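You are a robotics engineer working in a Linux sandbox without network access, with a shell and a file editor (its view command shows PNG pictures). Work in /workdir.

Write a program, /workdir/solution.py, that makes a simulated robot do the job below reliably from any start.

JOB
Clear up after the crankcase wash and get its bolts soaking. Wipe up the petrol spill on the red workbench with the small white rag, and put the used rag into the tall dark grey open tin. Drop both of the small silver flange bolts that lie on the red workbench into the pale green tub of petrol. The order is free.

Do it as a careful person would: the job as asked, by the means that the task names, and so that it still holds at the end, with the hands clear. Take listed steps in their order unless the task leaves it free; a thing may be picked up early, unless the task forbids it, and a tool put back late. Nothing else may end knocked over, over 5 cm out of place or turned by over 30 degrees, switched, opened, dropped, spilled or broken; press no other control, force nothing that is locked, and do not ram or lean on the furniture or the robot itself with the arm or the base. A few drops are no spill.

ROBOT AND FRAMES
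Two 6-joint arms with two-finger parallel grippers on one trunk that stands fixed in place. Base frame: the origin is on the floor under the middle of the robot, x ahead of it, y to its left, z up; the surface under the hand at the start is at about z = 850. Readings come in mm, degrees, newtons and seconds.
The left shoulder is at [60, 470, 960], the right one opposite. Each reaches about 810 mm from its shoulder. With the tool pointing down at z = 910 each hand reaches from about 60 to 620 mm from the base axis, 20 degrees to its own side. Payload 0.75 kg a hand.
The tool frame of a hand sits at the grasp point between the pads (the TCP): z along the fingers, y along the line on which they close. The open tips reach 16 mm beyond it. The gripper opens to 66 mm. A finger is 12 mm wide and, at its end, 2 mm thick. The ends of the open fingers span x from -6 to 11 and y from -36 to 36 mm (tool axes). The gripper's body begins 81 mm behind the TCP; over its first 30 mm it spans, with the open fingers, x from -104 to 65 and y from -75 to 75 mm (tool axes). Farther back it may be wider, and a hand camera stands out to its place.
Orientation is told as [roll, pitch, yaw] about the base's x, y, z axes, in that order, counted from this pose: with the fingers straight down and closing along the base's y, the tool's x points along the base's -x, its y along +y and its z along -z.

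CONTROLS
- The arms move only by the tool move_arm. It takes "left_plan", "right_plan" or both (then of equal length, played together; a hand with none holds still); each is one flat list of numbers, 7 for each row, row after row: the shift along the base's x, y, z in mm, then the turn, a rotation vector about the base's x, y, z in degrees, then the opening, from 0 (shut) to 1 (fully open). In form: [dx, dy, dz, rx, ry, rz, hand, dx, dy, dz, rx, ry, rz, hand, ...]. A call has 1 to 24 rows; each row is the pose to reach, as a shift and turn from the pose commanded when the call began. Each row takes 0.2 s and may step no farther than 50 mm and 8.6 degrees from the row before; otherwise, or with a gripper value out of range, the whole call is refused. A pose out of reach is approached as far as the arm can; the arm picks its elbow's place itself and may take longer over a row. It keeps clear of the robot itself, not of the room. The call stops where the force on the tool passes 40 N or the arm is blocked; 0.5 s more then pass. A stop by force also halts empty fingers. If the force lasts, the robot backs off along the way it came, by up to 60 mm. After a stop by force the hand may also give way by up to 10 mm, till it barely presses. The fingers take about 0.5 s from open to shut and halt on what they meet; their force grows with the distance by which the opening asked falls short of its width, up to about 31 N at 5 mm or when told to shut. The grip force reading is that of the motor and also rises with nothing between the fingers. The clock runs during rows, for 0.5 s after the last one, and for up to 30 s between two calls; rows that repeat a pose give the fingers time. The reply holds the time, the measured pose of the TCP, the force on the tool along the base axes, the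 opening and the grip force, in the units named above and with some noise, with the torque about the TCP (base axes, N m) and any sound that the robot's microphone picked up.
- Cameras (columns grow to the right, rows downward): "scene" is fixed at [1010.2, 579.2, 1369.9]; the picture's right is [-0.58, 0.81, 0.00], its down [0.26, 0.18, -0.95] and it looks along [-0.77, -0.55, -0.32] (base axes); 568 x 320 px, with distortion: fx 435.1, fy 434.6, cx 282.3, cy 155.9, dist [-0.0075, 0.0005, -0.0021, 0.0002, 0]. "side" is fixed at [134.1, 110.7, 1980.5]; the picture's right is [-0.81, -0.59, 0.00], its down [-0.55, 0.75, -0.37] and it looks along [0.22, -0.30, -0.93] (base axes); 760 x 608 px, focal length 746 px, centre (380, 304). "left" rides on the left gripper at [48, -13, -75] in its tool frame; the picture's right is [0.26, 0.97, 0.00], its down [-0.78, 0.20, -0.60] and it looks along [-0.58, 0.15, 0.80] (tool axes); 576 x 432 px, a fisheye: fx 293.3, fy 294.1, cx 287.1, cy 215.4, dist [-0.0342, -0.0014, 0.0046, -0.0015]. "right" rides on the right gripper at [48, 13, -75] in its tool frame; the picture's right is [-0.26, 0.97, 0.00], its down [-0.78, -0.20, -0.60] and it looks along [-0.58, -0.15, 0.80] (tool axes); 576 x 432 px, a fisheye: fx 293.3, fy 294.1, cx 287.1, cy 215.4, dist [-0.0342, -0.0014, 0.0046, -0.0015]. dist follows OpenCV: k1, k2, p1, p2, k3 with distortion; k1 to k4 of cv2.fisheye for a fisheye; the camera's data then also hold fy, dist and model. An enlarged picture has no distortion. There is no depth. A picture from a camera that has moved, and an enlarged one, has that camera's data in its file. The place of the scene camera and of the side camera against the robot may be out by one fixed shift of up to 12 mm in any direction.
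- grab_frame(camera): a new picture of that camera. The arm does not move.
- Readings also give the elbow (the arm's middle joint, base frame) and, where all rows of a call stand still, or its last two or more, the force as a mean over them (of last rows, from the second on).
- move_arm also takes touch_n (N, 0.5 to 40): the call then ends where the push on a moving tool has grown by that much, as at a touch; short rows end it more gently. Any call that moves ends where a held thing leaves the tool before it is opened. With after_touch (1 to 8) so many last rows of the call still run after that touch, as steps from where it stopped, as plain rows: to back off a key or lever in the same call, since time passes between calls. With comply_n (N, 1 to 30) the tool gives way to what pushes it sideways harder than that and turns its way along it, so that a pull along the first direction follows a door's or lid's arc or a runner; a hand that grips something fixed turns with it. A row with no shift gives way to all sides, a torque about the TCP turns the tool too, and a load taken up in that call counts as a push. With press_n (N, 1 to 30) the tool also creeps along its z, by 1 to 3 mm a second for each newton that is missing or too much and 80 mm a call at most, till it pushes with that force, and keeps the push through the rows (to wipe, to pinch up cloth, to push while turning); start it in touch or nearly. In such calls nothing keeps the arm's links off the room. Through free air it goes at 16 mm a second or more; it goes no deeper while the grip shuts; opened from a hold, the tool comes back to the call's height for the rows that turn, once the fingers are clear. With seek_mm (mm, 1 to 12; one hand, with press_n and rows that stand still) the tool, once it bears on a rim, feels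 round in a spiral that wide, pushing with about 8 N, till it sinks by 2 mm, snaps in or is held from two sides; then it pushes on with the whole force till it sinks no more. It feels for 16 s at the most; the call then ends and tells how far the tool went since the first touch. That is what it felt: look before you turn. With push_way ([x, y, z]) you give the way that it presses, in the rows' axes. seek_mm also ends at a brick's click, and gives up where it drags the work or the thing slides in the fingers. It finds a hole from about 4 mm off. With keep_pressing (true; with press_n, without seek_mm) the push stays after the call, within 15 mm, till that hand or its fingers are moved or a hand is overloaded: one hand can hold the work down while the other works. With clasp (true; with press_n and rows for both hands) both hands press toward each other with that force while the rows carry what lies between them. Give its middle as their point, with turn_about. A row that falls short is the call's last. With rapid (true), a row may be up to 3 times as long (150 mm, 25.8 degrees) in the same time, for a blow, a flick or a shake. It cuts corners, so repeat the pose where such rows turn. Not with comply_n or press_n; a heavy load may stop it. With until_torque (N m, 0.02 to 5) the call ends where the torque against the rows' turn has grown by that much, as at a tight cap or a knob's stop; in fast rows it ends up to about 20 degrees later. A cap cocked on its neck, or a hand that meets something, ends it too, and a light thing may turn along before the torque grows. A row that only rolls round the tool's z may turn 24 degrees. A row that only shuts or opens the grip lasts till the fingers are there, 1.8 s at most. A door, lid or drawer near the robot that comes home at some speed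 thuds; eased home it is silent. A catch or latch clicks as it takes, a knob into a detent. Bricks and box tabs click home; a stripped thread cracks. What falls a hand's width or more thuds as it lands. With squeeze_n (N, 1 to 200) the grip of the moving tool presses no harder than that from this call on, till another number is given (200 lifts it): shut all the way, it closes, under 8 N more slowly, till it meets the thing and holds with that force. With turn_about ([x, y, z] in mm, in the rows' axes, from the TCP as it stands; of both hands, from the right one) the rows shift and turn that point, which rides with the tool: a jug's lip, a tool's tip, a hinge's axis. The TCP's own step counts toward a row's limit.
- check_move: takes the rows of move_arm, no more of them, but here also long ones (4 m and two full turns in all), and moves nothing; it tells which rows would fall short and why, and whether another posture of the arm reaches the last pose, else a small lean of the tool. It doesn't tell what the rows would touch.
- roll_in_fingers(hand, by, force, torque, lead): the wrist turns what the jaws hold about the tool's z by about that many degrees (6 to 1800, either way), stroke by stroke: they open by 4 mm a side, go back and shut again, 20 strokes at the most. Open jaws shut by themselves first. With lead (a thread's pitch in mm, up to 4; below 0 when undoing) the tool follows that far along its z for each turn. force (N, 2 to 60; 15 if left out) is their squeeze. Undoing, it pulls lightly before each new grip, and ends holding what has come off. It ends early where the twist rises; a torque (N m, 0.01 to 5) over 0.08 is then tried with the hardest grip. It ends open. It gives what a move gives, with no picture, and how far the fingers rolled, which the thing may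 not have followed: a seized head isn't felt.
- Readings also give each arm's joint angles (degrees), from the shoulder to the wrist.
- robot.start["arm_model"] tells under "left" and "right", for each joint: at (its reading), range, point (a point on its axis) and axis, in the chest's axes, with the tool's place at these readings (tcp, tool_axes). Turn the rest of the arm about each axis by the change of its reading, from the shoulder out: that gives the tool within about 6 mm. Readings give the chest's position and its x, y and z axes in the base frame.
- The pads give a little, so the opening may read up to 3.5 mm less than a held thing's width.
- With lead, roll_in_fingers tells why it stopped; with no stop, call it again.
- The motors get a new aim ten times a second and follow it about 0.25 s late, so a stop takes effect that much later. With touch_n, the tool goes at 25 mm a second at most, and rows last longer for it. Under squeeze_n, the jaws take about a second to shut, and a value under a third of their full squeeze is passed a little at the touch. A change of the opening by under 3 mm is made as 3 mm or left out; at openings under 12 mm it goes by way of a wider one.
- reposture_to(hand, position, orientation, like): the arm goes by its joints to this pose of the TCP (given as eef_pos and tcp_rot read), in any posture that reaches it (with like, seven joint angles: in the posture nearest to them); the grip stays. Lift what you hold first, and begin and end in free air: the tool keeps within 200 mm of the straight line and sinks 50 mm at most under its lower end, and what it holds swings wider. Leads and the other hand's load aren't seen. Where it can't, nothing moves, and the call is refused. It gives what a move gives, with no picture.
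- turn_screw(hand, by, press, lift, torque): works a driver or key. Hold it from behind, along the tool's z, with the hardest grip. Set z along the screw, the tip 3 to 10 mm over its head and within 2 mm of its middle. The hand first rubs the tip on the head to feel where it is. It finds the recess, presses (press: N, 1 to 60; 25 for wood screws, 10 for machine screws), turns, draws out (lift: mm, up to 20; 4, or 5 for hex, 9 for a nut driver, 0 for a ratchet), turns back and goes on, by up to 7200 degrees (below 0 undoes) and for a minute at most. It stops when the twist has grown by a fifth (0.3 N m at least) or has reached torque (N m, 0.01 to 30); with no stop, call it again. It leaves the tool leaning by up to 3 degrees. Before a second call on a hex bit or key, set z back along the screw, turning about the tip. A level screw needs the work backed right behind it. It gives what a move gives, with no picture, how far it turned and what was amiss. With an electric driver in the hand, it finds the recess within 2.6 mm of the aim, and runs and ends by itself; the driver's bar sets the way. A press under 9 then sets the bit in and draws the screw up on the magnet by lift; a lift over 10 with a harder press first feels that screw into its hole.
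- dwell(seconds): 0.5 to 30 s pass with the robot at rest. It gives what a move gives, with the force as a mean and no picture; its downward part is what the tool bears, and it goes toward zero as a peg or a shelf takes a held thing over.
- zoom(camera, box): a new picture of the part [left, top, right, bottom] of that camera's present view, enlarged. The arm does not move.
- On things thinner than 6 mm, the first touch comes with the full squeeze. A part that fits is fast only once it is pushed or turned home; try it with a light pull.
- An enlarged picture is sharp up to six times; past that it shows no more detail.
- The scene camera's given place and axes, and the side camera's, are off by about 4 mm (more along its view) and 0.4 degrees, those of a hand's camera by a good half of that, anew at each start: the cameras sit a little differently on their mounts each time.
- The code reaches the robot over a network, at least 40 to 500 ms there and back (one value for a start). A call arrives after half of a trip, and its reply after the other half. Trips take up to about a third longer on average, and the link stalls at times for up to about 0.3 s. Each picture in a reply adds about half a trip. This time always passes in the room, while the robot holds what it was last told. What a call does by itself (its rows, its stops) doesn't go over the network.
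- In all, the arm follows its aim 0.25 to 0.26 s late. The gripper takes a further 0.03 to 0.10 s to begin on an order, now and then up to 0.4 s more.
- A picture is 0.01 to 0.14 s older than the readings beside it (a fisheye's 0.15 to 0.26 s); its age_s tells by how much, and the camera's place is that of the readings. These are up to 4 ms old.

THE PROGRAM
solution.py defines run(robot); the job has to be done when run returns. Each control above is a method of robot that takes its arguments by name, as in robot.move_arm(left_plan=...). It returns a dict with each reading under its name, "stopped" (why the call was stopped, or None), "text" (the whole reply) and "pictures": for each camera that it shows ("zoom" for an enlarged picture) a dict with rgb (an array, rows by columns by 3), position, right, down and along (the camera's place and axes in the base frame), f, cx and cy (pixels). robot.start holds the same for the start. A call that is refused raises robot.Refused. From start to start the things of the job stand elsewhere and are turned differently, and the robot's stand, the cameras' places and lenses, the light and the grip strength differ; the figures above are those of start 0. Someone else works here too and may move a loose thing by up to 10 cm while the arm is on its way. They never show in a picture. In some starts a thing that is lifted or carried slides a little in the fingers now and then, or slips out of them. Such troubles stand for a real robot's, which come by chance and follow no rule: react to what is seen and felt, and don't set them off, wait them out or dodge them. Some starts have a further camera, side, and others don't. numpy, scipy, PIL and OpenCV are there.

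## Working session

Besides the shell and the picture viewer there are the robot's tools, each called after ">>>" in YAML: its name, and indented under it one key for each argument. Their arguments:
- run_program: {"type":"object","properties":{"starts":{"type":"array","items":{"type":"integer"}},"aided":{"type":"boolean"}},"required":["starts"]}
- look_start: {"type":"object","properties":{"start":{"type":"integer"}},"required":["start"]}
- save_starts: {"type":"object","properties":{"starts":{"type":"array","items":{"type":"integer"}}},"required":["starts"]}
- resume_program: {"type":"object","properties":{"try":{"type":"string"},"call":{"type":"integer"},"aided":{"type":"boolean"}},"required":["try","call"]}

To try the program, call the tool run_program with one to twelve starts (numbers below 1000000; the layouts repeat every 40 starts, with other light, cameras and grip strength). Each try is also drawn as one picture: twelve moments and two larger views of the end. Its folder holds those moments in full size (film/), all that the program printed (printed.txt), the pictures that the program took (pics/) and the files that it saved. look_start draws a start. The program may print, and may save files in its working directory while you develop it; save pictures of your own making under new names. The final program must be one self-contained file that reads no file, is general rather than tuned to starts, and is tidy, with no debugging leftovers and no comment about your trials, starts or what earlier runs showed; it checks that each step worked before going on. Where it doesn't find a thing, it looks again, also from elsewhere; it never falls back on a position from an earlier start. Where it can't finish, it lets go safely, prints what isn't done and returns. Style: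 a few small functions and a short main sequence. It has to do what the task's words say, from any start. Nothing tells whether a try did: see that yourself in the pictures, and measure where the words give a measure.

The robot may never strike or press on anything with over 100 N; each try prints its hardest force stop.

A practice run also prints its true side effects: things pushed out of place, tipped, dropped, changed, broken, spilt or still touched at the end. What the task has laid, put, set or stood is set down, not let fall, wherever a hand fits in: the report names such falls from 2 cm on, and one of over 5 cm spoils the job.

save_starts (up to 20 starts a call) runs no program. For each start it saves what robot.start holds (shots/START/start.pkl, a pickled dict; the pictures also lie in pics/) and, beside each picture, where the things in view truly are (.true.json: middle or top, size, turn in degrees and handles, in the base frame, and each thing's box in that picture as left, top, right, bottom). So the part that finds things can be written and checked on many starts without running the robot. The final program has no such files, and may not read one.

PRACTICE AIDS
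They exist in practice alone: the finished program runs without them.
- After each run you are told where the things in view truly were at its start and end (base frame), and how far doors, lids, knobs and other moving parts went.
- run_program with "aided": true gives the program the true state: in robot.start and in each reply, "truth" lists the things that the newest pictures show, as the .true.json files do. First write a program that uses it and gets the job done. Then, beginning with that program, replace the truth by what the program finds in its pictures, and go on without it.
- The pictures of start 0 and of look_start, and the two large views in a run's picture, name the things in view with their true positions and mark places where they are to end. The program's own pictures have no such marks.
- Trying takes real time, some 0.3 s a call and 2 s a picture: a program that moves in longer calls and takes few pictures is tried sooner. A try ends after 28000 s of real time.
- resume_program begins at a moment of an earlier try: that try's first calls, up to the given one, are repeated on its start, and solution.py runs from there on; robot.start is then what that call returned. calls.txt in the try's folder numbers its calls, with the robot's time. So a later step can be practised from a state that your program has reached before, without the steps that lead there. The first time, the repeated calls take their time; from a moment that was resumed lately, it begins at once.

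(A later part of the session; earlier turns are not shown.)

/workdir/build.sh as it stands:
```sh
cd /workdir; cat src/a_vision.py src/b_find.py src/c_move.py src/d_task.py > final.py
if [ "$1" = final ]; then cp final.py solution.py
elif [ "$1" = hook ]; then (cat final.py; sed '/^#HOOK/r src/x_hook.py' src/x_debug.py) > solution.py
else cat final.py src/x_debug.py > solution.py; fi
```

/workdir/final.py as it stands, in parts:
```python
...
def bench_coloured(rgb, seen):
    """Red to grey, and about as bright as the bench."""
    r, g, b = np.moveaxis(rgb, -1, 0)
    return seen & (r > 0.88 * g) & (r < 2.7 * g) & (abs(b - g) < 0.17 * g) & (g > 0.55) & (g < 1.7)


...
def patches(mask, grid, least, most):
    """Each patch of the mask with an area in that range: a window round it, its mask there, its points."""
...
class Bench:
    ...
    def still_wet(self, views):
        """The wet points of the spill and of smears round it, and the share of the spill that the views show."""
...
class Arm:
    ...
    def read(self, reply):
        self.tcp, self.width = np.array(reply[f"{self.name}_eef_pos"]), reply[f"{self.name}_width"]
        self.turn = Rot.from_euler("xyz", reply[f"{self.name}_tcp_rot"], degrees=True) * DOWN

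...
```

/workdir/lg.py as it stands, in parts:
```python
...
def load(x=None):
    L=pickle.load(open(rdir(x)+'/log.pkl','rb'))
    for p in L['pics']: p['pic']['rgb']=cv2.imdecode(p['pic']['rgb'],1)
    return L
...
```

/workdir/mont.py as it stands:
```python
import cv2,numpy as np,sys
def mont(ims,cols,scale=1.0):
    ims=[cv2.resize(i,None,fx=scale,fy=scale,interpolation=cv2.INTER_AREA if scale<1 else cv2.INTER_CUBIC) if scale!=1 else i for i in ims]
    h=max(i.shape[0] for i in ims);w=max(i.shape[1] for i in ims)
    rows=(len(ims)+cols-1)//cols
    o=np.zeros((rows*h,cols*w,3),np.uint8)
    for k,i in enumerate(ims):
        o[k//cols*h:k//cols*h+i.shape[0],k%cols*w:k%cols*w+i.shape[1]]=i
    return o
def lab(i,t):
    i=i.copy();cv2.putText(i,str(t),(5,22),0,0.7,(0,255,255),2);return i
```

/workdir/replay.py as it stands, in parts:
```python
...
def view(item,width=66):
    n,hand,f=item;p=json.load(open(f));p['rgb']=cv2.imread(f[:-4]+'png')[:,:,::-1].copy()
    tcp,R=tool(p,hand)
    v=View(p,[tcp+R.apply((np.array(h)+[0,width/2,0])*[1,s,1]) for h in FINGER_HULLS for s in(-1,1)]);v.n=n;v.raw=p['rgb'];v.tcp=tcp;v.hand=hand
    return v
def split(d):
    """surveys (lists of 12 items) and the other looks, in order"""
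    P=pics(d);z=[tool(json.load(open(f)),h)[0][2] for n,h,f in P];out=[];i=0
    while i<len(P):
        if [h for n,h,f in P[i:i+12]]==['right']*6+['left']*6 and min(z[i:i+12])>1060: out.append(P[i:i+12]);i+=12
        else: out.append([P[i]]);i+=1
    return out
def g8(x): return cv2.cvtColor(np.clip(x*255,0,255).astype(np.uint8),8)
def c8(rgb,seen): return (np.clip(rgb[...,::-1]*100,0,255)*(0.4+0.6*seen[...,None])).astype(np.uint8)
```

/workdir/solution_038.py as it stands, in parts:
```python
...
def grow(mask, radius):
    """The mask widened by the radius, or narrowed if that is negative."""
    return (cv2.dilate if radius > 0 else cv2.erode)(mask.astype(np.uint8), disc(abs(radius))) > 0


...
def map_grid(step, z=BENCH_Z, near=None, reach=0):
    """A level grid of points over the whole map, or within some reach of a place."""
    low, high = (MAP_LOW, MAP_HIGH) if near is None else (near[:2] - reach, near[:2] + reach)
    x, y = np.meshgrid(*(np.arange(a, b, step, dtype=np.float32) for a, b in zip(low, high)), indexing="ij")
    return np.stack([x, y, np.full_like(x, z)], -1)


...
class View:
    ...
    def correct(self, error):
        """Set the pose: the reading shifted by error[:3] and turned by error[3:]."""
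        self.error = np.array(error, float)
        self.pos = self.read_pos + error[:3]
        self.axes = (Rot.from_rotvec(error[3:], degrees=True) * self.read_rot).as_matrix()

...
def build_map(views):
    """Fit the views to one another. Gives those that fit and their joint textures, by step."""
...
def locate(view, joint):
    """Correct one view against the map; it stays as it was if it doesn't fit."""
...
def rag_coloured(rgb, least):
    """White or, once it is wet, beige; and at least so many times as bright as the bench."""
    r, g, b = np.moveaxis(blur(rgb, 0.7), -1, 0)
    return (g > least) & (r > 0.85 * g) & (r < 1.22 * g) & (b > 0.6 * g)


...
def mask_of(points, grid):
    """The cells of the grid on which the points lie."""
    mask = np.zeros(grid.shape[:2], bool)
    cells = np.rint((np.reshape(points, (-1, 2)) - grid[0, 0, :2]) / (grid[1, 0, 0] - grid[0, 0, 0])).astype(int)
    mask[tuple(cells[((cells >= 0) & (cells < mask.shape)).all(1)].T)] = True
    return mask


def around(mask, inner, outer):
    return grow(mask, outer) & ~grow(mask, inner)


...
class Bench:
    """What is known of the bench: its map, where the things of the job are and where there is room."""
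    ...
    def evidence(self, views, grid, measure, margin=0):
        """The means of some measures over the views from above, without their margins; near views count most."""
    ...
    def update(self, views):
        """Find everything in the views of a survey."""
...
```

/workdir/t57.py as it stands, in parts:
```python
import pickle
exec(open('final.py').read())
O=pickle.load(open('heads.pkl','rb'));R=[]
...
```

```bash
cd /workdir && grep -c '#' runs/039_*/drops.txt; sed -n 108,121p runs/039_start6/log.txt | cut -c1-150; echo; sed -n 566,581p runs/039_start30/log.txt | cut -c1-150; echo; grep -n -B14 -m3 "END pinch the fingers" runs/039_start14/log.txt | cut -c1-150 | tail -32
```

```text
runs/039_start13/drops.txt:47
runs/039_start14/drops.txt:0
runs/039_start22/drops.txt:1
runs/039_start25/drops.txt:0
runs/039_start28/drops.txt:0
runs/039_start30/drops.txt:5
runs/039_start39/drops.txt:0
runs/039_start6/drops.txt:0
93 t201/323 l 1 at [335, 24, 893, -33, 13, -191] err [0, -2, 3, 0, 0, 0] F [2, -4, 5] w 65.9 0.1  
   look 0 True [0.1, 4.6, -4.6, -3.6, 3.8, 1.5] true [331.2, 29.2, 887.5, -31.4, 12.2, -191.6]
   bolts [([333.3, 26.4], 84, 0.53)]
95 t204/329 l 1 at [334, 27, 856, -33, 13, -191] err [1, 1, 0, 0, 0, 0] F [1, -3, 6] w 54.0 0.0  
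96 t206/331 l 1 at [334, 26, 852, -34, 13, -191] err [0, -1, -4, 0, 0, 0] F [-4, 1, 10] w 54.4 2.0 P 
97 t209/333 l 1 at [334, 26, 852, -34, 13, -191] err [0, 0, 0, 0, 0, 0] F [-2, 1, 10] w 54.4 1.1 P 
98 t212/336 l 1 at [334, 26, 852, -34, 13, -191] err [0, 0, 0, 0, 0, 0] F [-2, 4, 8] w 39.9 32.9 P 
99 t214/338 l 1 at [331, 30, 904, -32, 11, -192] err [-3, 4, -26, 1, -2, -1] F [0, 1, -9] w 39.9 33.3  
== END pinch 
101 t222/347 l 1 at [323, 105, 959, 22, -19, -49] err [1, -11, 14, -6, 0, -15] F [-10, 14, -3] w 39.9 33.0  
   look 1 True [-0.6, 2.1, -3.2, -4.7, 1.9, 0.9] true [325.4, 100.5, 958.4, 20.4, -18.5, -49.9]
      TRUTH moved waste petrol tin [412, -11, 925] [436, 7, 925]
103 t225/352 l 1 at [321, 117, 920, 29, -20, -34] err [-1, 1, 1, 0, 0, 0] F [-10, 11, -2] w 39.9 32.9  
      TRUTH moved medium flange bolt [317, 118, 924] [303, 93, 854]

467 t816/1017 r 1 at [410, -184, 853, 0, 0, 77] err [0, 0, -3, 0, 0, 0] F [3, 2, 6] w 27.8 0.4 P 
468 t818/1019 r 1 at [410, -184, 853, 0, 0, 77] err [0, 0, 0, 0, 0, 0] F [0, 0, 8] w 27.8 0.3 P 
469 t820/1022 r 1 at [408, -183, 853, 0, 0, 77] err [-2, 1, 0, 0, 0, 0] F [-3, 1, 10] w 4.6 29.8 P 
470 t822/1025 r 1 at [406, -187, 907, 2, 2, 77] err [-2, -4, -23, 2, 2, 0] F [-2, 0, -8] w 4.6 29.8  
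== END pinch 
471 t824/1027 r 1 at [389, -176, 961, 5, 9, 51] err [3, 0, 16, -2, 0, 0] F [-14, -14, -6] w 4.6 29.6  
   look 1 True [-0.7, 0.6, -2.1, 0.3, -3.2, 2.1] true [389.8, -174.9, 958.8, 5.3, 9.0, 50.5]
473 t827/1031 r 1 at [387, -174, 922, 7, 9, 51] err [1, 3, 6, 0, 0, 0] F [2, 2, 6] w 4.6 30.1  
474 t829/1033 r 1 at [387, -174, 921, 7, 9, 51] err [0, -1, -1, 0, 0, 0] F [-1, -1, 4] w 25.6 0.0  
475 t831/1035 r 1 at [387, -174, 921, 7, 9, 51] err [0, 0, 0, 0, 0, 0] F [-2, -1, 3] w 25.6 0.2  
   look 2 True [-0.7, 0.4, -2.6, 0.3, -3.2, 2.2] true [387.3, -174.6, 920.2, 7.2, 9.3, 50.8]
      TRUTH moved waste petrol tin [520, -334, 925] [540, -365, 925]
477 t834/1039 r 2 at [435, -295, 907, 2, 1, 25] err [-4, -3, -13, 2, 1, 0] F [16, 8, 0] w 0.0 23.1  
478 t835/1041 r 1 at [439, -291, 889, -1, -1, 25] err [1, 0, 10, -1, -1, 0] F [6, 3, 5] w 0.0 23.5  
      TRUTH moved waste petrol tin [542, -365, 925] [572, -366, 925]
479 t838/1044 r 1 at [474, -273, 879, 0, 0, 25] err [0, 1, 0, 0, 0, 0] F [-17, -6, -2] w 0.0 23.5  
```

```bash
cd /workdir && cat > t58.py <<'EOF'
import glob,numpy as np
R=[]
for k,f in enumerate(sorted(glob.glob('runs/03[49]_*/drops.txt'))):
    for l in open(f):
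        if l[0]!='#': R.append([l.split()[0]=='med']+[float(x) for x in l.split()[1:]]+[k])
R=np.array(R);R=R[(R[:,2]>-6)&(R[:,2]<20)]
wild=(abs(R[:,6])>60)|(np.hypot(R[:,4],R[:,5])>30)|(R[:,7]>866)
def tab(name,x,edges):
    print(name,[(f'{a}..{b}',int(((x>=a)&(x<b)).sum()),round(float(wild[(x>=a)&(x<b)].mean()),2)) for a,b in zip(edges,edges[1:]) if ((x>=a)&(x<b)).any()])
tab('med',R[:,0],[0,1,2]);tab('w',R[:,1],[0,4.45,4.55,4.65,6,50]);tab('up',R[:,2],[-6,-1,1,6,11,14,20]);tab('h',R[:,3],[0,50,65,72,78,84,90,120]);tab('off',R[:,8],[-20,-3,-1,1,3,20]);tab('run',R[:,9],list(range(16)))
EOF
python3 t58.py
```

```text
med [('0..1', 311, 0.3), ('1..2', 233, 0.2)]
w [('0..4.45', 233, 0.26), ('4.45..4.55', 19, 0.58), ('4.55..4.65', 195, 0.23), ('4.65..6', 79, 0.18), ('6..50', 18, 0.44)]
up [('-6..-1', 18, 0.67), ('-1..1', 179, 0.29), ('1..6', 109, 0.17), ('6..11', 4, 0.25), ('11..14', 185, 0.23), ('14..20', 49, 0.24)]
h [('0..50', 19, 0.16), ('50..65', 50, 0.2), ('65..72', 80, 0.19), ('72..78', 123, 0.28), ('78..84', 139, 0.27), ('84..90', 108, 0.26), ('90..120', 25, 0.44)]
off [('-20..-3', 6, 0.5), ('-3..-1', 70, 0.4), ('-1..1', 230, 0.24), ('1..3', 183, 0.19), ('3..20', 55, 0.31)]
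run [('0..1', 24, 0.12), ('1..2', 21, 0.24), ('2..3', 24, 0.42), ('3..4', 23, 0.13), ('4..5', 16, 0.06), ('5..6', 12, 0.42), ('6..7', 13, 0.15), ('7..8', 60, 0.22), ('8..9', 57, 0.14), ('9..10', 60, 0.4), ('10..11', 60, 0.1), ('11..12', 55, 0.35), ('12..13', 60, 0.28), ('13..14', 59, 0.37)]
```

```bash
cd /workdir && bash build.sh final && cmp solution.py solution_038.py && echo same
```

```text
same
```

>>> run_program:
  starts: [847015,859017,861018,872020,883021,894023,905024,916026,927029,938030,949031,951032]

```text
start 847015: the program ran to its end; ended at 388 s after 217 calls; force stops 0; side effects: none; picture: runs/040_start847015/film.png
truly, at the start (base frame, mm): white rag middle [640.0, -119.0, 850.0], its own corners [[701.0, -163.0, 851.0], [677.0, -82.0, 850.0], [598.0, -85.0, 850.0], [579.0, -141.0, 850.0]], 100% lying open; waste petrol tin middle [462.0, -441.0, 925.0], turned -1.0 degrees; short flange bolt middle [283.0, 28.0, 857.0], turned 176.0 degrees; pale green tub middle [398.0, 115.0, 893.0], turned 179.0 degrees; medium flange bolt middle [294.0, -148.0, 856.0], turned 77.0 degrees; lid middle [570.0, 470.0, 1065.0], turned 90.0 degrees; motor oil bottle middle [570.0, 470.0, 961.0], turned 90.0 degrees; measuring jug middle [580.0, 310.0, 922.0], turned -70.0 degrees; air valve middle [512.0, -501.0, 976.0], turned to 0.0 degrees (shut 0.0, open 90.0); degreaser spray trigger middle [570.0, 123.0, 1075.0], turned to -0.0 degrees (shut 0.0, open 20.0)
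truly, at the end (base frame, mm): white rag middle [435.0, -449.0, 862.0], its own corners [[452.0, -491.0, 860.0], [454.0, -422.0, 854.0], [410.0, -452.0, 854.0], [406.0, -433.0, 880.0]], 38% lying open; waste petrol tin middle [462.0, -441.0, 925.0], turned -1.0 degrees; short flange bolt middle [380.0, 132.0, 858.0], turned -148.0 degrees; pale green tub middle [398.0, 115.0, 893.0], turned 179.0 degrees; medium flange bolt middle [384.0, 114.0, 857.0], turned -130.0 degrees; air valve middle [512.0, -501.0, 976.0], turned to 0.0 degrees (shut 0.0, open 90.0); lid middle [570.0, 470.0, 1065.0], turned 90.0 degrees; motor oil bottle middle [570.0, 470.0, 961.0], turned 90.0 degrees; measuring jug middle [580.0, 310.0, 922.0], turned -70.0 degrees
truly, parts that move: air valve turns from 0 (shut) to 90 (open) degrees: 0 at the start, 0 to 0 on the way, 0 at the end; degreaser spray trigger turns from 0 (shut) to 20 (open) degrees: -0 at the start, -0 to -0 on the way, -0 at the end
All done.

start 859017: the program ran to its end; ended at 409 s after 186 calls; force stops 0; side effects: none; picture: runs/040_start859017/film.png
truly, at the start (base frame, mm): white rag middle [640.0, 181.0, 850.0], its own corners [[701.0, 137.0, 851.0], [677.0, 218.0, 850.0], [598.0, 215.0, 850.0], [579.0, 159.0, 850.0]], 100% lying open; waste petrol tin middle [407.0, -47.0, 925.0], turned -155.0 degrees; short flange bolt middle [338.0, 360.0, 857.0], turned -178.0 degrees; pale green tub middle [324.0, 281.0, 893.0], turned -177.0 degrees; medium flange bolt middle [302.0, 193.0, 856.0], turned 128.0 degrees; degreaser spray trigger middle [570.0, 423.0, 1075.0], turned to -0.0 degrees (shut 0.0, open 20.0); air valve middle [512.0, -201.0, 976.0], turned to 0.0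 degrees (shut 0.0, open 90.0); degreaser spray middle [570.0, 460.0, 985.0], turned 90.0 degrees; chrome collar middle [560.0, 320.0, 860.0], turned 90.0 degrees
truly, at the end (base frame, mm): white rag middle [404.0, -47.0, 858.0], its own corners [[402.0, -83.0, 854.0], [398.0, -55.0, 854.0], [403.0, -6.0, 854.0], [389.0, -32.0, 854.0]], 40% lying open; waste petrol tin middle [407.0, -47.0, 925.0], turned -155.0 degrees; short flange bolt middle [313.0, 277.0, 860.0], turned -72.0 degrees; pale green tub middle [324.0, 281.0, 893.0], turned -177.0 degrees; medium flange bolt middle [319.0, 302.0, 860.0], turned -170.0 degrees; degreaser spray trigger middle [570.0, 423.0, 1075.0], turned to -0.0 degrees (shut 0.0, open 20.0); degreaser spray middle [570.0, 460.0, 985.0], turned 90.0 degrees; measuring jug middle [580.0, 610.0, 922.0], turned -70.0 degrees; air valve middle [512.0, -201.0, 976.0], turned to 0.0 degrees (shut 0.0, open 90.0); chrome collar middle [560.0, 320.0, 860.0], turned 90.0 degrees
truly, parts that move: degreaser spray trigger turns from 0 (shut) to 20 (open) degrees: -0 at the start, -0 to -0 on the way, -0 at the end; air valve turns from 0 (shut) to 90 (open) degrees: 0 at the start, 0 to 0 on the way, 0 at the end
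All done.

start 861018: the program ran to its end; ended at 339 s after 189 calls; force stops 0; side effects: none; picture: runs/040_start861018/film.png
truly, at the start (base frame, mm): white rag middle [640.0, 181.0, 850.0], its own corners [[701.0, 137.0, 851.0], [677.0, 218.0, 850.0], [598.0, 215.0, 850.0], [579.0, 159.0, 850.0]], 100% lying open; waste petrol tin middle [454.0, -45.0, 925.0], turned -108.0 degrees; short flange bolt middle [321.0, 176.0, 857.0], turned 33.0 degrees; pale green tub middle [347.0, 380.0, 893.0], turned 147.0 degrees; medium flange bolt middle [406.0, 84.0, 856.0], turned 176.0 degrees; degreaser spray trigger middle [570.0, 423.0, 1075.0], turned to -0.0 degrees (shut 0.0, open 20.0); air valve middle [512.0, -201.0, 976.0], turned to 0.0 degrees (shut 0.0, open 90.0); chrome collar middle [560.0, 320.0, 860.0], turned 90.0 degrees
truly, at the end (base frame, mm): white rag middle [454.0, -44.0, 857.0], its own corners [[471.0, -100.0, 855.0], [489.0, -49.0, 857.0], [445.0, 8.0, 856.0], [421.0, -21.0, 854.0]], 65% lying open; waste petrol tin middle [454.0, -45.0, 925.0], turned -108.0 degrees; short flange bolt middle [361.0, 359.0, 860.0], turned 28.0 degrees; pale green tub middle [347.0, 380.0, 893.0], turned 147.0 degrees; medium flange bolt middle [344.0, 397.0, 857.0], turned 88.0 degrees; degreaser spray trigger middle [570.0, 423.0, 1075.0], turned to -0.0 degrees (shut 0.0, open 20.0); degreaser spray middle [570.0, 460.0, 985.0], turned 90.0 degrees; measuring jug middle [580.0, 610.0, 922.0], turned -70.0 degrees; air valve middle [512.0, -201.0, 976.0], turned to 0.0 degrees (shut 0.0, open 90.0); chrome collar middle [560.0, 320.0, 860.0], turned 90.0 degrees
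truly, parts that move: degreaser spray trigger turns from 0 (shut) to 20 (open) degrees: -0 at the start, -0 to -0 on the way, -0 at the end; air valve turns from 0 (shut) to 90 (open) degrees: 0 at the start, 0 to 0 on the way, 0 at the end
All done.

start 872020: the program ran to its end; ended at 386 s after 214 calls; force stops 0; side effects: none; picture: runs/040_start872020/film.png
truly, at the start (base frame, mm): white rag middle [640.0, 181.0, 850.0], its own corners [[701.0, 137.0, 851.0], [677.0, 218.0, 850.0], [598.0, 215.0, 850.0], [579.0, 159.0, 850.0]], 100% lying open; waste petrol tin middle [364.0, -118.0, 925.0], turned 49.0 degrees; short flange bolt middle [330.0, 364.0, 857.0], turned -124.0 degrees; pale green tub middle [451.0, 286.0, 893.0], turned -8.0 degrees; medium flange bolt middle [392.0, 42.0, 856.0], turned -95.0 degrees; degreaser spray trigger middle [570.0, 423.0, 1075.0], turned to -0.0 degrees (shut 0.0, open 20.0); air valve middle [512.0, -201.0, 976.0], turned to 0.0 degrees (shut 0.0, open 90.0); chrome collar middle [560.0, 320.0, 860.0], turned 90.0 degrees; degreaser spray middle [570.0, 460.0, 985.0], turned 90.0 degrees
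truly, at the end (base frame, mm): white rag middle [367.0, -115.0, 858.0], its own corners [[384.0, -172.0, 856.0], [379.0, -109.0, 854.0], [354.0, -71.0, 856.0], [335.0, -110.0, 857.0]], 49% lying open; waste petrol tin middle [364.0, -118.0, 925.0], turned 49.0 degrees; short flange bolt middle [430.0, 292.0, 860.0], turned -153.0 degrees; pale green tub middle [451.0, 285.0, 893.0], turned -8.0 degrees; medium flange bolt middle [438.0, 261.0, 859.0], turned 147.0 degrees; degreaser spray trigger middle [570.0, 423.0, 1075.0], turned to -0.0 degrees (shut 0.0, open 20.0); degreaser spray middle [570.0, 460.0, 985.0], turned 90.0 degrees; air valve middle [512.0, -201.0, 976.0], turned to 0.0 degrees (shut 0.0, open 90.0); measuring jug middle [580.0, 610.0, 922.0], turned -70.0 degrees; lid middle [570.0, 770.0, 1065.0], turned 90.0 degrees; chrome collar middle [560.0, 320.0, 860.0], turned 90.0 degrees
truly, parts that move: degreaser spray trigger turns from 0 (shut) to 20 (open) degrees: -0 at the start, -0 to -0 on the way, -0 at the end; air valve turns from 0 (shut) to 90 (open) degrees: 0 at the start, 0 to 0 on the way, 0 at the end
All done.

start 883021: the program ran to its end; ended at 778 s after 479 calls; force stops 0; side effects: none; picture: runs/040_start883021/film.png
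truly, at the start (base frame, mm): white rag middle [590.0, -119.0, 850.0], its own corners [[651.0, -163.0, 851.0], [627.0, -82.0, 850.0], [548.0, -85.0, 850.0], [529.0, -141.0, 850.0]], 100% lying open; waste petrol tin middle [463.0, -298.0, 925.0], turned 83.0 degrees; short flange bolt middle [227.0, -15.0, 856.0], turned -107.0 degrees; pale green tub middle [376.0, 70.0, 893.0], turned -5.0 degrees; medium flange bolt middle [228.0, -117.0, 856.0], turned 157.0 degrees; lid middle [520.0, 470.0, 1065.0], turned 90.0 degrees; motor oil bottle middle [520.0, 470.0, 961.0], turned 90.0 degrees; measuring jug middle [530.0, 310.0, 922.0], turned -70.0 degrees; air valve middle [462.0, -501.0, 976.0], turned to 0.0 degrees (shut 0.0, open 90.0); degreaser spray trigger middle [520.0, 123.0, 1075.0], turned to -0.0 degrees (shut 0.0, open 20.0); degreaser spray middle [520.0, 160.0, 985.0], turned 90.0 degrees; chrome collar middle [510.0, 20.0, 860.0], turned 90.0 degrees
truly, at the end (base frame, mm): white rag middle [437.0, -309.0, 863.0], its own corners [[458.0, -297.0, 855.0], [446.0, -303.0, 854.0], [426.0, -317.0, 854.0], [411.0, -298.0, 865.0]], 27% lying open; waste petrol tin middle [463.0, -298.0, 925.0], turned 83.0 degrees; short flange bolt middle [366.0, 59.0, 857.0], turned -162.0 degrees; pale green tub middle [376.0, 70.0, 893.0], turned -5.0 degrees; medium flange bolt middle [380.0, 83.0, 857.0], turned 145.0 degrees; lid middle [520.0, 470.0, 1065.0], turned 90.0 degrees; air valve middle [462.0, -501.0, 976.0], turned to 0.0 degrees (shut 0.0, open 90.0); motor oil bottle middle [520.0, 470.0, 961.0], turned 90.0 degrees; measuring jug middle [530.0, 310.0, 922.0], turned -70.0 degrees; degreaser spray trigger middle [520.0, 123.0, 1075.0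], turned to -0.0 degrees (shut 0.0, open 20.0); degreaser spray middle [520.0, 160.0, 985.0], turned 90.0 degrees
truly, parts that move: air valve turns from 0 (shut) to 90 (open) degrees: 0 at the start, 0 to 0 on the way, 0 at the end; degreaser spray trigger turns from 0 (shut) to 20 (open) degrees: -0 at the start, -0 to -0 on the way, -0 at the end
Looking again: no hand gets at the thing.
Looking again: the rag was not seen.
Looking again: the rag was not seen.
Looking again: no hand gets at the thing.
Looking again: the rag was not seen.
Looking again: the rag was not seen.
Not done: the rag is not in the tin.

start 894023: the program ran to its end; ended at 397 s after 217 calls; force stops 0; side effects: none; picture: runs/040_start894023/film.png
truly, at the start (base frame, mm): white rag middle [640.0, -69.0, 850.0], its own corners [[701.0, -113.0, 851.0], [677.0, -32.0, 850.0], [598.0, -35.0, 850.0], [579.0, -91.0, 850.0]], 100% lying open; waste petrol tin middle [435.0, -369.0, 925.0], turned 76.0 degrees; short flange bolt middle [306.0, -22.0, 857.0], turned 170.0 degrees; pale green tub middle [374.0, 162.0, 893.0], turned 138.0 degrees; medium flange bolt middle [288.0, 50.0, 856.0], turned -128.0 degrees; lid middle [570.0, 520.0, 1065.0], turned 90.0 degrees; motor oil bottle middle [570.0, 520.0, 961.0], turned 90.0 degrees; measuring jug middle [580.0, 360.0, 922.0], turned -70.0 degrees; degreaser spray trigger middle [570.0, 173.0, 1075.0], turned to -0.0 degrees (shut 0.0, open 20.0); degreaser spray middle [570.0, 210.0, 985.0], turned 90.0 degrees
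truly, at the end (base frame, mm): white rag middle [417.0, -370.0, 859.0], its own corners [[423.0, -409.0, 854.0], [457.0, -351.0, 856.0], [392.0, -333.0, 857.0], [380.0, -380.0, 872.0]], 61% lying open; waste petrol tin middle [435.0, -369.0, 925.0], turned 76.0 degrees; short flange bolt middle [359.0, 153.0, 860.0], turned 146.0 degrees; pale green tub middle [375.0, 161.0, 893.0], turned 138.0 degrees; medium flange bolt middle [382.0, 165.0, 860.0], turned -28.0 degrees; lid middle [570.0, 520.0, 1065.0], turned 90.0 degrees; air valve middle [512.0, -451.0, 976.0], turned to 0.0 degrees (shut 0.0, open 90.0); motor oil bottle middle [570.0, 520.0, 961.0], turned 90.0 degrees; measuring jug middle [580.0, 360.0, 922.0], turned -70.0 degrees; degreaser spray trigger middle [570.0, 173.0, 1075.0], turned to -0.0 degrees (shut 0.0, open 20.0); degreaser spray middle [570.0, 210.0, 985.0], turned 90.0 degrees
truly, parts that move: degreaser spray trigger turns from 0 (shut) to 20 (open) degrees: -0 at the start, -0 to -0 on the way, -0 at the end; air valve turns from 0 (shut) to 90 (open) degrees: 0 at the start, 0 to 0 on the way, 0 at the end
All done.

start 905024: the program ran to its end; ended at 388 s after 220 calls; force stops 0; side effects: none; picture: runs/040_start905024/film.png
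truly, at the start (base frame, mm): white rag middle [640.0, -169.0, 850.0], its own corners [[701.0, -213.0, 851.0], [677.0, -132.0, 850.0], [598.0, -135.0, 850.0], [579.0, -191.0, 850.0]], 100% lying open; waste petrol tin middle [415.0, -453.0, 925.0], turned -86.0 degrees; short flange bolt middle [348.0, 30.0, 857.0], turned 165.0 degrees; pale green tub middle [433.0, -73.0, 893.0], turned 15.0 degrees; medium flange bolt middle [252.0, -57.0, 856.0], turned 125.0 degrees; lid middle [570.0, 420.0, 1065.0], turned 90.0 degrees; motor oil bottle middle [570.0, 420.0, 961.0], turned 90.0 degrees; measuring jug middle [580.0, 260.0, 922.0], turned -70.0 degrees; degreaser spray trigger middle [570.0, 73.0, 1075.0], turned to -0.0 degrees (shut 0.0, open 20.0)
truly, at the end (base frame, mm): white rag middle [389.0, -449.0, 861.0], its own corners [[397.0, -463.0, 854.0], [393.0, -446.0, 854.0], [379.0, -415.0, 854.0], [365.0, -437.0, 874.0]], 41% lying open; waste petrol tin middle [415.0, -453.0, 925.0], turned -86.0 degrees; short flange bolt middle [415.0, -50.0, 860.0], turned -147.0 degrees; pale green tub middle [433.0, -73.0, 893.0], turned 15.0 degrees; medium flange bolt middle [440.0, -72.0, 860.0], turned 62.0 degrees; lid middle [570.0, 420.0, 1065.0], turned 90.0 degrees; air valve middle [512.0, -551.0, 976.0], turned to 0.0 degrees (shut 0.0, open 90.0); motor oil bottle middle [570.0, 420.0, 961.0], turned 90.0 degrees; measuring jug middle [580.0, 260.0, 922.0], turned -70.0 degrees
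truly, parts that move: degreaser spray trigger turns from 0 (shut) to 20 (open) degrees: -0 at the start, -0 to -0 on the way, -0 at the end; air valve turns from 0 (shut) to 90 (open) degrees: 0 at the start, 0 to 0 on the way, 0 at the end
All done.

start 916026: the program ran to its end; ended at 383 s after 205 calls; force stops 0; side effects: none; picture: runs/040_start916026/film.png
truly, at the start (base frame, mm): white rag middle [640.0, -119.0, 850.0], its own corners [[701.0, -163.0, 851.0], [677.0, -82.0, 850.0], [598.0, -85.0, 850.0], [579.0, -141.0, 850.0]], 100% lying open; waste petrol tin middle [404.0, -378.0, 925.0], turned 114.0 degrees; short flange bolt middle [277.0, -129.0, 857.0], turned -19.0 degrees; pale green tub middle [310.0, 57.0, 893.0], turned 88.0 degrees; medium flange bolt middle [306.0, -163.0, 856.0], turned 14.0 degrees; lid middle [570.0, 470.0, 1065.0], turned 90.0 degrees; motor oil bottle middle [570.0, 470.0, 961.0], turned 90.0 degrees; measuring jug middle [580.0, 310.0, 922.0], turned -70.0 degrees; air valve middle [512.0, -501.0, 976.0], turned to 0.0 degrees (shut 0.0, open 90.0)
truly, at the end (base frame, mm): white rag middle [384.0, -389.0, 859.0], its own corners [[418.0, -413.0, 854.0], [401.0, -360.0, 863.0], [349.0, -387.0, 854.0], [369.0, -400.0, 865.0]], 50% lying open; waste petrol tin middle [404.0, -378.0, 925.0], turned 114.0 degrees; short flange bolt middle [316.0, 67.0, 860.0], turned 65.0 degrees; pale green tub middle [310.0, 57.0, 893.0], turned 88.0 degrees; medium flange bolt middle [303.0, 67.0, 858.0], turned 63.0 degrees; air valve middle [512.0, -501.0, 976.0], turned to 0.0 degrees (shut 0.0, open 90.0); lid middle [570.0, 470.0, 1065.0], turned 90.0 degrees; motor oil bottle middle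 [570.0, 470.0, 961.0], turned 90.0 degrees; measuring jug middle [580.0, 310.0, 922.0], turned -70.0 degrees
truly, parts that move: air valve turns from 0 (shut) to 90 (open) degrees: 0 at the start, 0 to 0 on the way, 0 at the end; degreaser spray trigger turns from 0 (shut) to 20 (open) degrees: -0 at the start, -0 to -0 on the way, -0 at the end
All done.

start 927029: the program ran to its end; ended at 442 s after 234 calls; force stops 0; side effects: none; picture: runs/040_start927029/film.png
truly, at the start (base frame, mm): white rag middle [690.0, -169.0, 850.0], its own corners [[751.0, -212.0, 851.0], [727.0, -132.0, 850.0], [648.0, -135.0, 850.0], [630.0, -190.0, 850.0]], 100% lying open; waste petrol tin middle [473.0, -405.0, 925.0], turned 37.0 degrees; short flange bolt middle [319.0, 18.0, 857.0], turned 8.0 degrees; pale green tub middle [427.0, 99.0, 893.0], turned -55.0 degrees; medium flange bolt middle [376.0, -104.0, 856.0], turned -113.0 degrees; lid middle [620.0, 420.0, 1065.0], turned 90.0 degrees; motor oil bottle middle [620.0, 420.0, 961.0], turned 90.0 degrees; degreaser spray trigger middle [620.0, 74.0, 1075.0], turned to -0.0 degrees (shut 0.0, open 20.0)
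truly, at the end (base frame, mm): white rag middle [454.0, -407.0, 862.0], its own corners [[472.0, -415.0, 854.0], [457.0, -411.0, 854.0], [453.0, -400.0, 860.0], [418.0, -407.0, 861.0]], 27% lying open; waste petrol tin middle [473.0, -405.0, 925.0], turned 37.0 degrees; short flange bolt middle [428.0, 90.0, 858.0], turned -32.0 degrees; pale green tub middle [427.0, 99.0, 893.0], turned -55.0 degrees; medium flange bolt middle [454.0, 107.0, 858.0], turned -65.0 degrees; air valve middle [562.0, -551.0, 976.0], turned to 0.0 degrees (shut 0.0, open 90.0); lid middle [620.0, 420.0, 1065.0], turned 90.0 degrees; motor oil bottle middle [620.0, 420.0, 961.0], turned 90.0 degrees; measuring jug middle [630.0, 260.0, 922.0], turned -70.0 degrees
truly, parts that move: degreaser spray trigger turns from 0 (shut) to 20 (open) degrees: -0 at the start, -0 to -0 on the way, -0 at the end; air valve turns from 0 (shut) to 90 (open) degrees: 0 at the start, 0 to 0 on the way, 0 at the end
All done.

start 938030: the program ran to its end; ended at 388 s after 206 calls; force stops 0; side effects: none; picture: runs/040_start938030/film.png
truly, at the start (base frame, mm): white rag middle [690.0, -169.0, 850.0], its own corners [[751.0, -212.0, 851.0], [727.0, -132.0, 850.0], [648.0, -135.0, 850.0], [630.0, -190.0, 850.0]], 100% lying open; waste petrol tin middle [520.0, -334.0, 925.0], turned 4.0 degrees; short flange bolt middle [382.0, -170.0, 857.0], turned 29.0 degrees; pale green tub middle [499.0, -22.0, 893.0], turned -39.0 degrees; medium flange bolt middle [310.0, -86.0, 856.0], turned -67.0 degrees; lid middle [620.0, 420.0, 1065.0], turned 90.0 degrees; motor oil bottle middle [620.0, 420.0, 961.0], turned 90.0 degrees
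truly, at the end (base frame, mm): white rag middle [505.0, -339.0, 861.0], its own corners [[529.0, -348.0, 854.0], [502.0, -323.0, 854.0], [501.0, -332.0, 855.0], [492.0, -337.0, 854.0]], 32% lying open; waste petrol tin middle [520.0, -334.0, 925.0], turned 4.0 degrees; short flange bolt middle [516.0, -17.0, 857.0], turned 148.0 degrees; pale green tub middle [499.0, -22.0, 893.0], turned -40.0 degrees; medium flange bolt middle [495.0, -8.0, 857.0], turned 45.0 degrees; lid middle [620.0, 420.0, 1065.0], turned 90.0 degrees; air valve middle [562.0, -551.0, 976.0], turned to 0.0 degrees (shut 0.0, open 90.0); motor oil bottle middle [620.0, 420.0, 961.0], turned 90.0 degrees
truly, parts that move: air valve turns from 0 (shut) to 90 (open) degrees: 0 at the start, 0 to 0 on the way, 0 at the end; degreaser spray trigger turns from 0 (shut) to 20 (open) degrees: -0 at the start, -0 to -0 on the way, -0 at the end
All done.

start 949031: the program ran to its end; ended at 434 s after 211 calls; force stops 0; side effects: none; picture: runs/040_start949031/film.png
truly, at the start (base frame, mm): white rag middle [690.0, -169.0, 850.0], its own corners [[751.0, -213.0, 851.0], [727.0, -132.0, 850.0], [648.0, -135.0, 850.0], [629.0, -191.0, 850.0]], 100% lying open; waste petrol tin middle [396.0, -417.0, 925.0], turned 82.0 degrees; short flange bolt middle [308.0, -115.0, 857.0], turned -3.0 degrees; pale green tub middle [399.0, 100.0, 893.0], turned 24.0 degrees; medium flange bolt middle [330.0, -194.0, 856.0], turned 62.0 degrees; lid middle [620.0, 420.0, 1065.0], turned 90.0 degrees; motor oil bottle middle [620.0, 420.0, 961.0], turned 90.0 degrees; air valve middle [562.0, -551.0, 976.0], turned to 0.0 degrees (shut 0.0, open 90.0)
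truly, at the end (base frame, mm): white rag middle [377.0, -407.0, 860.0], its own corners [[371.0, -447.0, 854.0], [406.0, -396.0, 855.0], [372.0, -366.0, 854.0], [346.0, -392.0, 863.0]], 45% lying open; waste petrol tin middle [396.0, -417.0, 925.0], turned 82.0 degrees; short flange bolt middle [395.0, 121.0, 858.0], turned 46.0 degrees; pale green tub middle [399.0, 100.0, 893.0], turned 24.0 degrees; medium flange bolt middle [413.0, 81.0, 860.0], turned -143.0 degrees; air valve middle [562.0, -551.0, 976.0], turned to 0.0 degrees (shut 0.0, open 90.0); lid middle [620.0, 420.0, 1065.0], turned 90.0 degrees; motor oil bottle middle [620.0, 420.0, 961.0], turned 90.0 degrees
truly, parts that move: air valve turns from 0 (shut) to 90 (open) degrees: 0 at the start, 0 to 0 on the way, 0 at the end; degreaser spray trigger turns from 0 (shut) to 20 (open) degrees: -0 at the start, -0 to -0 on the way, -0 at the end
All done.

start 951032: the program ran to its end; ended at 390 s after 219 calls; force stops 0; side effects: none; picture: runs/040_start951032/film.png
truly, at the start (base frame, mm): white rag middle [640.0, -119.0, 850.0], its own corners [[701.0, -163.0, 851.0], [677.0, -82.0, 850.0], [598.0, -85.0, 850.0], [579.0, -141.0, 850.0]], 100% lying open; waste petrol tin middle [460.0, -296.0, 925.0], turned -3.0 degrees; short flange bolt middle [274.0, 48.0, 857.0], turned 70.0 degrees; pale green tub middle [458.0, 42.0, 893.0], turned 89.0 degrees; medium flange bolt middle [337.0, -195.0, 856.0], turned 124.0 degrees; lid middle [570.0, 470.0, 1065.0], turned 90.0 degrees; motor oil bottle middle [570.0, 470.0, 961.0], turned 90.0 degrees; measuring jug middle [580.0, 310.0, 922.0], turned -70.0 degrees; air valve middle [512.0, -501.0, 976.0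], turned to 0.0 degrees (shut 0.0, open 90.0)
truly, at the end (base frame, mm): white rag middle [448.0, -299.0, 859.0], its own corners [[472.0, -301.0, 854.0], [453.0, -278.0, 855.0], [436.0, -281.0, 854.0], [415.0, -295.0, 854.0]], 44% lying open; waste petrol tin middle [460.0, -296.0, 925.0], turned -3.0 degrees; short flange bolt middle [445.0, 58.0, 860.0], turned 129.0 degrees; pale green tub middle [458.0, 42.0, 893.0], turned 89.0 degrees; medium flange bolt middle [456.0, 25.0, 858.0], turned -163.0 degrees; lid middle [570.0, 470.0, 1065.0], turned 90.0 degrees; air valve middle [512.0, -501.0, 976.0], turned to 0.0 degrees (shut 0.0, open 90.0); motor oil bottle middle [570.0, 470.0, 961.0], turned 90.0 degrees; measuring jug middle [580.0, 310.0, 922.0], turned -70.0 degrees
truly, parts that move: air valve turns from 0 (shut) to 90 (open) degrees: 0 at the start, 0 to 0 on the way, 0 at the end; degreaser spray trigger turns from 0 (shut) to 20 (open) degrees: -0 at the start, -0 to -0 on the way, -0 at the end
All done.
```

```bash
cd /workdir
cat > t59.py <<'EOF'
from replay import *
import pickle
d=sys.argv[1];b=Bench();E={};ims=[];keep=[]
for g in [g for g in split(d) if len(g)>1][:int(sys.argv[2])]:
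    vs=[view(i) for i in g]
    if not b.joint: good,b.joint=build_map(vs);E={v.hand:v.error for v in good}
    else:
        for v in vs: v.correct(E[v.hand]);locate(v,b.joint)
        good=[v for v in vs if v.fitted]
    b.update(good);keep.append([(v.n,v.error) for v in good])
    print('S',g[0][0],len(good),b.tin.centre,'rag',None if b.rag is None else (b.rag.mean(0).round(),len(b.rag)*4),flush=True)
    grid=map_grid(2.0);ev=b.evidence(good,grid,lambda rgb,seen:[*np.moveaxis(rgb,-1,0),rag_coloured(rgb,1.5)],margin=5)
    im=c8(np.dstack(ev[:3]),np.ones(grid.shape[:2]))
    im[around(b.others,0,1) if 0 else grow(b.others,1)&~b.others]=(255,0,0)
    if b.rag is not None: m=mask_of(b.rag,grid);im[grow(m,1)&~m]=(0,255,255)
    ims.append(np.vstack([im[60:,:330],g8(ev[3])[60:,:330]]))
cv2.imwrite('v/b.jpg',mont(ims,4,1.3),[1,90]);pickle.dump((keep,b.joint,b.others),open(d+'/keep.pkl','wb'))
EOF
python3 t59.py runs/040_start883021 4
```

```text
S 6 12 [ 462.5 -304. ] rag (array([ 593., -127.]), 6672)
S 192 12 [ 462.5 -304. ] rag (array([ 603., -292.]), 820)
S 240 12 [ 462.5 -304. ] rag None
S 291 12 [ 462.5 -304. ] rag None
```

View /workdir/v/b.jpg

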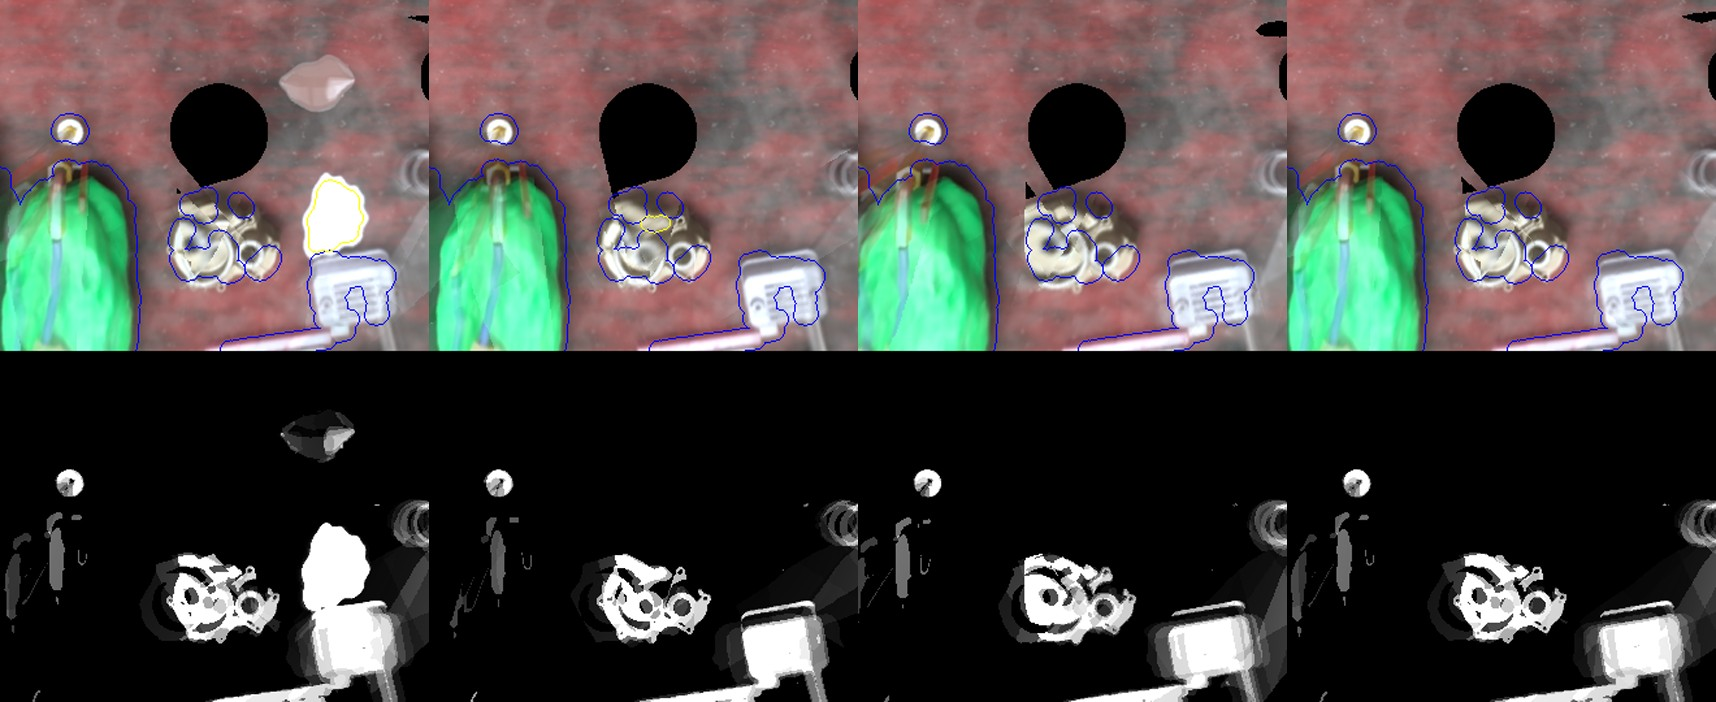

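```bash
cd /workdir
cat > t60.py <<'EOF'
"""cache survey maps of runs -> maps.pkl; spill crops -> v/a.jpg for the first 12"""
from replay import *
import pickle
from multiprocessing import Pool
def one(d):
    cv2.setNumThreads(1)
    b=Bench();out=[];crops=[]
    G=[g for g in split(d) if len(g)>1]
    for g in G[:4]:
        vs=[view(i) for i in g]
        if not b.joint: good,b.joint=build_map(vs);E={v.hand:v.error for v in good}
        else:
            for v in vs: v.correct(E[v.hand]);locate(v,b.joint)
            good=[v for v in vs if v.fitted]
        b.update(good);grid=map_grid(2.0)
        seen,bare,pale0=b.evidence(good,grid,lambda rgb,seen:[seen,bench_coloured(rgb,seen),rag_coloured(rgb,1.5)])
        ev=b.evidence(good,grid,lambda rgb,seen:[*np.moveaxis(rgb,-1,0),rag_coloured(rgb,1.5)],margin=5)
        out.append(dict(seen=seen,bare=bare,pale0=pale0,pale=ev[3],rgb=c8(np.dstack(ev[:3]),np.ones(grid.shape[:2])),rag=b.rag,spill=b.spill,others=b.others,tin=b.tin.centre,bolts=b.bolts))
        if b.spill is not None:
            g1=map_grid(1.0,near=b.spill.mean(0),reach=95)
            crops.append(c8(np.dstack(b.evidence(good,g1,lambda rgb,seen:list(np.moveaxis(rgb,-1,0)))),np.ones(g1.shape[:2]))[:190,:190])
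    pickle.dump(out,open(d+'/maps.pkl','wb'))
    wet,share=b.still_wet(good)
    return lab(np.ascontiguousarray(np.vstack([crops[0],crops[-1]])),d.split('start')[1]),(d.split('start')[1],len(wet),round(float(share),2))
if __name__=='__main__':
    with Pool(2) as p: R=p.map(one,sys.argv[1:],1)
    cv2.imwrite('v/a.jpg',cv2.resize(np.hstack([r[0] for r in R[:12]]),None,fx=0.75,fy=0.75,interpolation=cv2.INTER_AREA),[1,90]);print('start, wet mm2 left, share seen:',[r[1] for r in R[:12]])
EOF
nproc; python3 t60.py runs/040_* runs/037_* runs/038_* runs/030_start532028 runs/030_start643027 runs/023_start377228 runs/021_start3?
```

```text
2
Still running in the background as job /tmp/bash_jobs.1000/67a03ed88fbd (pid 12888).
```

```bash
cd /workdir; ls runs/*/maps.pkl | wc -l; cat /tmp/bash_jobs.1000/67a03ed88fbd/std*
```

```text
47
2
```

```bash
cd /workdir && cat /tmp/bash_jobs.1000/67a03ed88fbd/std*; cat > t61.py <<'EOF'
import pickle,glob
from mont import *
exec(open('final.py').read())
grid=map_grid(2.0)
def cands(pale,others):
    solid=grow(grow(pale>0.6,3),-3)&~others
    return sorted([(round(float(pale[w][m].mean()-pale[w][around(m,4,9)].mean()),2),p.mean(0).round().astype(int).tolist(),len(p)*4) for w,m,p in patches(grow(grow(solid,-5),5),grid,300,12000)],reverse=True)
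ims=[]
for f in sorted(glob.glob('runs/*/maps.pkl')):
    M=pickle.load(open(f,'rb'));k=next(i for i,m in enumerate(M) if m['rag'] is not None);m=M[k]
    own=mask_of(np.vstack([m['rag'],m['spill']]),grid);rag=mask_of(m['rag'],grid)
    odd=(m['seen']>0.5)&((m['bare']<0.3)|(m['pale0']>0.3))&~grow(own,4)
    new=grow(grow(grow(odd,3),-9),10)&~rag
    hit=[bool(new[mask_of(b[0],grid)].any()) for b in m['bolts']]
    s=''
    for x in M[k+1:]:
        a,b=cands(x['pale'],m['others']),cands(x['pale'],new)
        if (a and a[0][0]>0.45) or (b and b[0][0]>0.3): s+=f' | {a[:1]} -> {b[:2]}'
    if s or any(hit): print(f[5:-9],hit if any(hit) else '',s)
    if '883021' in f or '634028' in f or '689019' in f:
        im=m['rgb'].copy();im[grow(m['others'],1)&~m['others']]=(255,0,0);im[grow(new,1)&~new]=(0,255,255);ims.append(im)
cv2.imwrite('v/b.jpg',mont(ims,3,0.85),[1,90])
EOF
python3 t61.py
```

```text
2
start, wet mm2 left, share seen: [('847015', 0, 1.0), ('859017', 0, 1.0), ('861018', 0, 1.0), ('872020', 0, 1.0), ('883021', 0, 1.0), ('894023', 0, 1.0), ('905024', 0, 1.0), ('916026', 0, 1.0), ('927029', 0, 1.0), ('938030', 0, 1.0), ('949031', 0, 1.0), ('951032', 0, 1.0)]
021_start35   | [(0.47, [724, 65], 820)] -> []
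021_start36   | [(0.51, [725, 67], 1028)] -> []
021_start37   | [(0.65, [352, 573], 4880)] -> [(0.65, [352, 573], 4880), (0.37, [354, 223], 1956)]
021_start38   | [(0.46, [736, -340], 356)] -> []
023_start377228   | [(0.77, [342, 8], 2112)] -> [(0.77, [342, 8], 2112)]
030_start532028   | [(0.91, [343, 17], 3008)] -> [(0.91, [343, 17], 3008)]
030_start643027   | [(0.78, [639, -70], 10292)] -> [(0.86, [633, -69], 9104), (0.58, [415, -95], 1172)]
037_start601022   | [(0.54, [636, 258], 2468)] -> []
037_start634028   | [(0.77, [327, 20], 1120)] -> [(0.77, [327, 20], 1120)] | [(0.62, [644, 390], 356)] -> [(0.62, [644, 390], 356)]
037_start645027   | [(0.81, [634, -68], 9628)] -> [(0.89, [632, -68], 9112), (0.58, [416, -95], 1248)]
037_start678039   | [(0.45, [713, -278], 1156)] -> [(0.45, [620, 273], 1012)]
037_start689019 [False, False, True] 
037_start691000   | [(0.47, [680, -328], 496)] -> [(0.44, [147, 216], 684)]
037_start702007 [False, True] 
038_start746003   | [(0.52, [713, 66], 1060)] -> []
038_start757004   | [(0.46, [719, 61], 1096)] -> []
038_start768005   | [(0.53, [720, 67], 1092)] -> []
038_start803012 [False, False, True]  | [(0.75, [639, 183], 10760)] -> [(0.9, [628, 182], 8832)]
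038_start825014   | [(0.46, [731, 51], 432)] -> []
038_start836039   | [(0.52, [622, 278], 796)] -> [(0.52, [622, 278], 796)]
040_start847015   | [(0.85, [147, 346], 624)] -> [(0.85, [147, 346], 624)]
040_start859017   | [(0.46, [708, 65], 888)] -> []
040_start861018   | [(0.56, [716, 64], 1260)] -> []
040_start883021   | [(0.64, [603, -292], 820)] -> [] | [(0.55, [587, -373], 448)] -> []
040_start938030   | [(0.5, [768, -276], 568)] -> []
```

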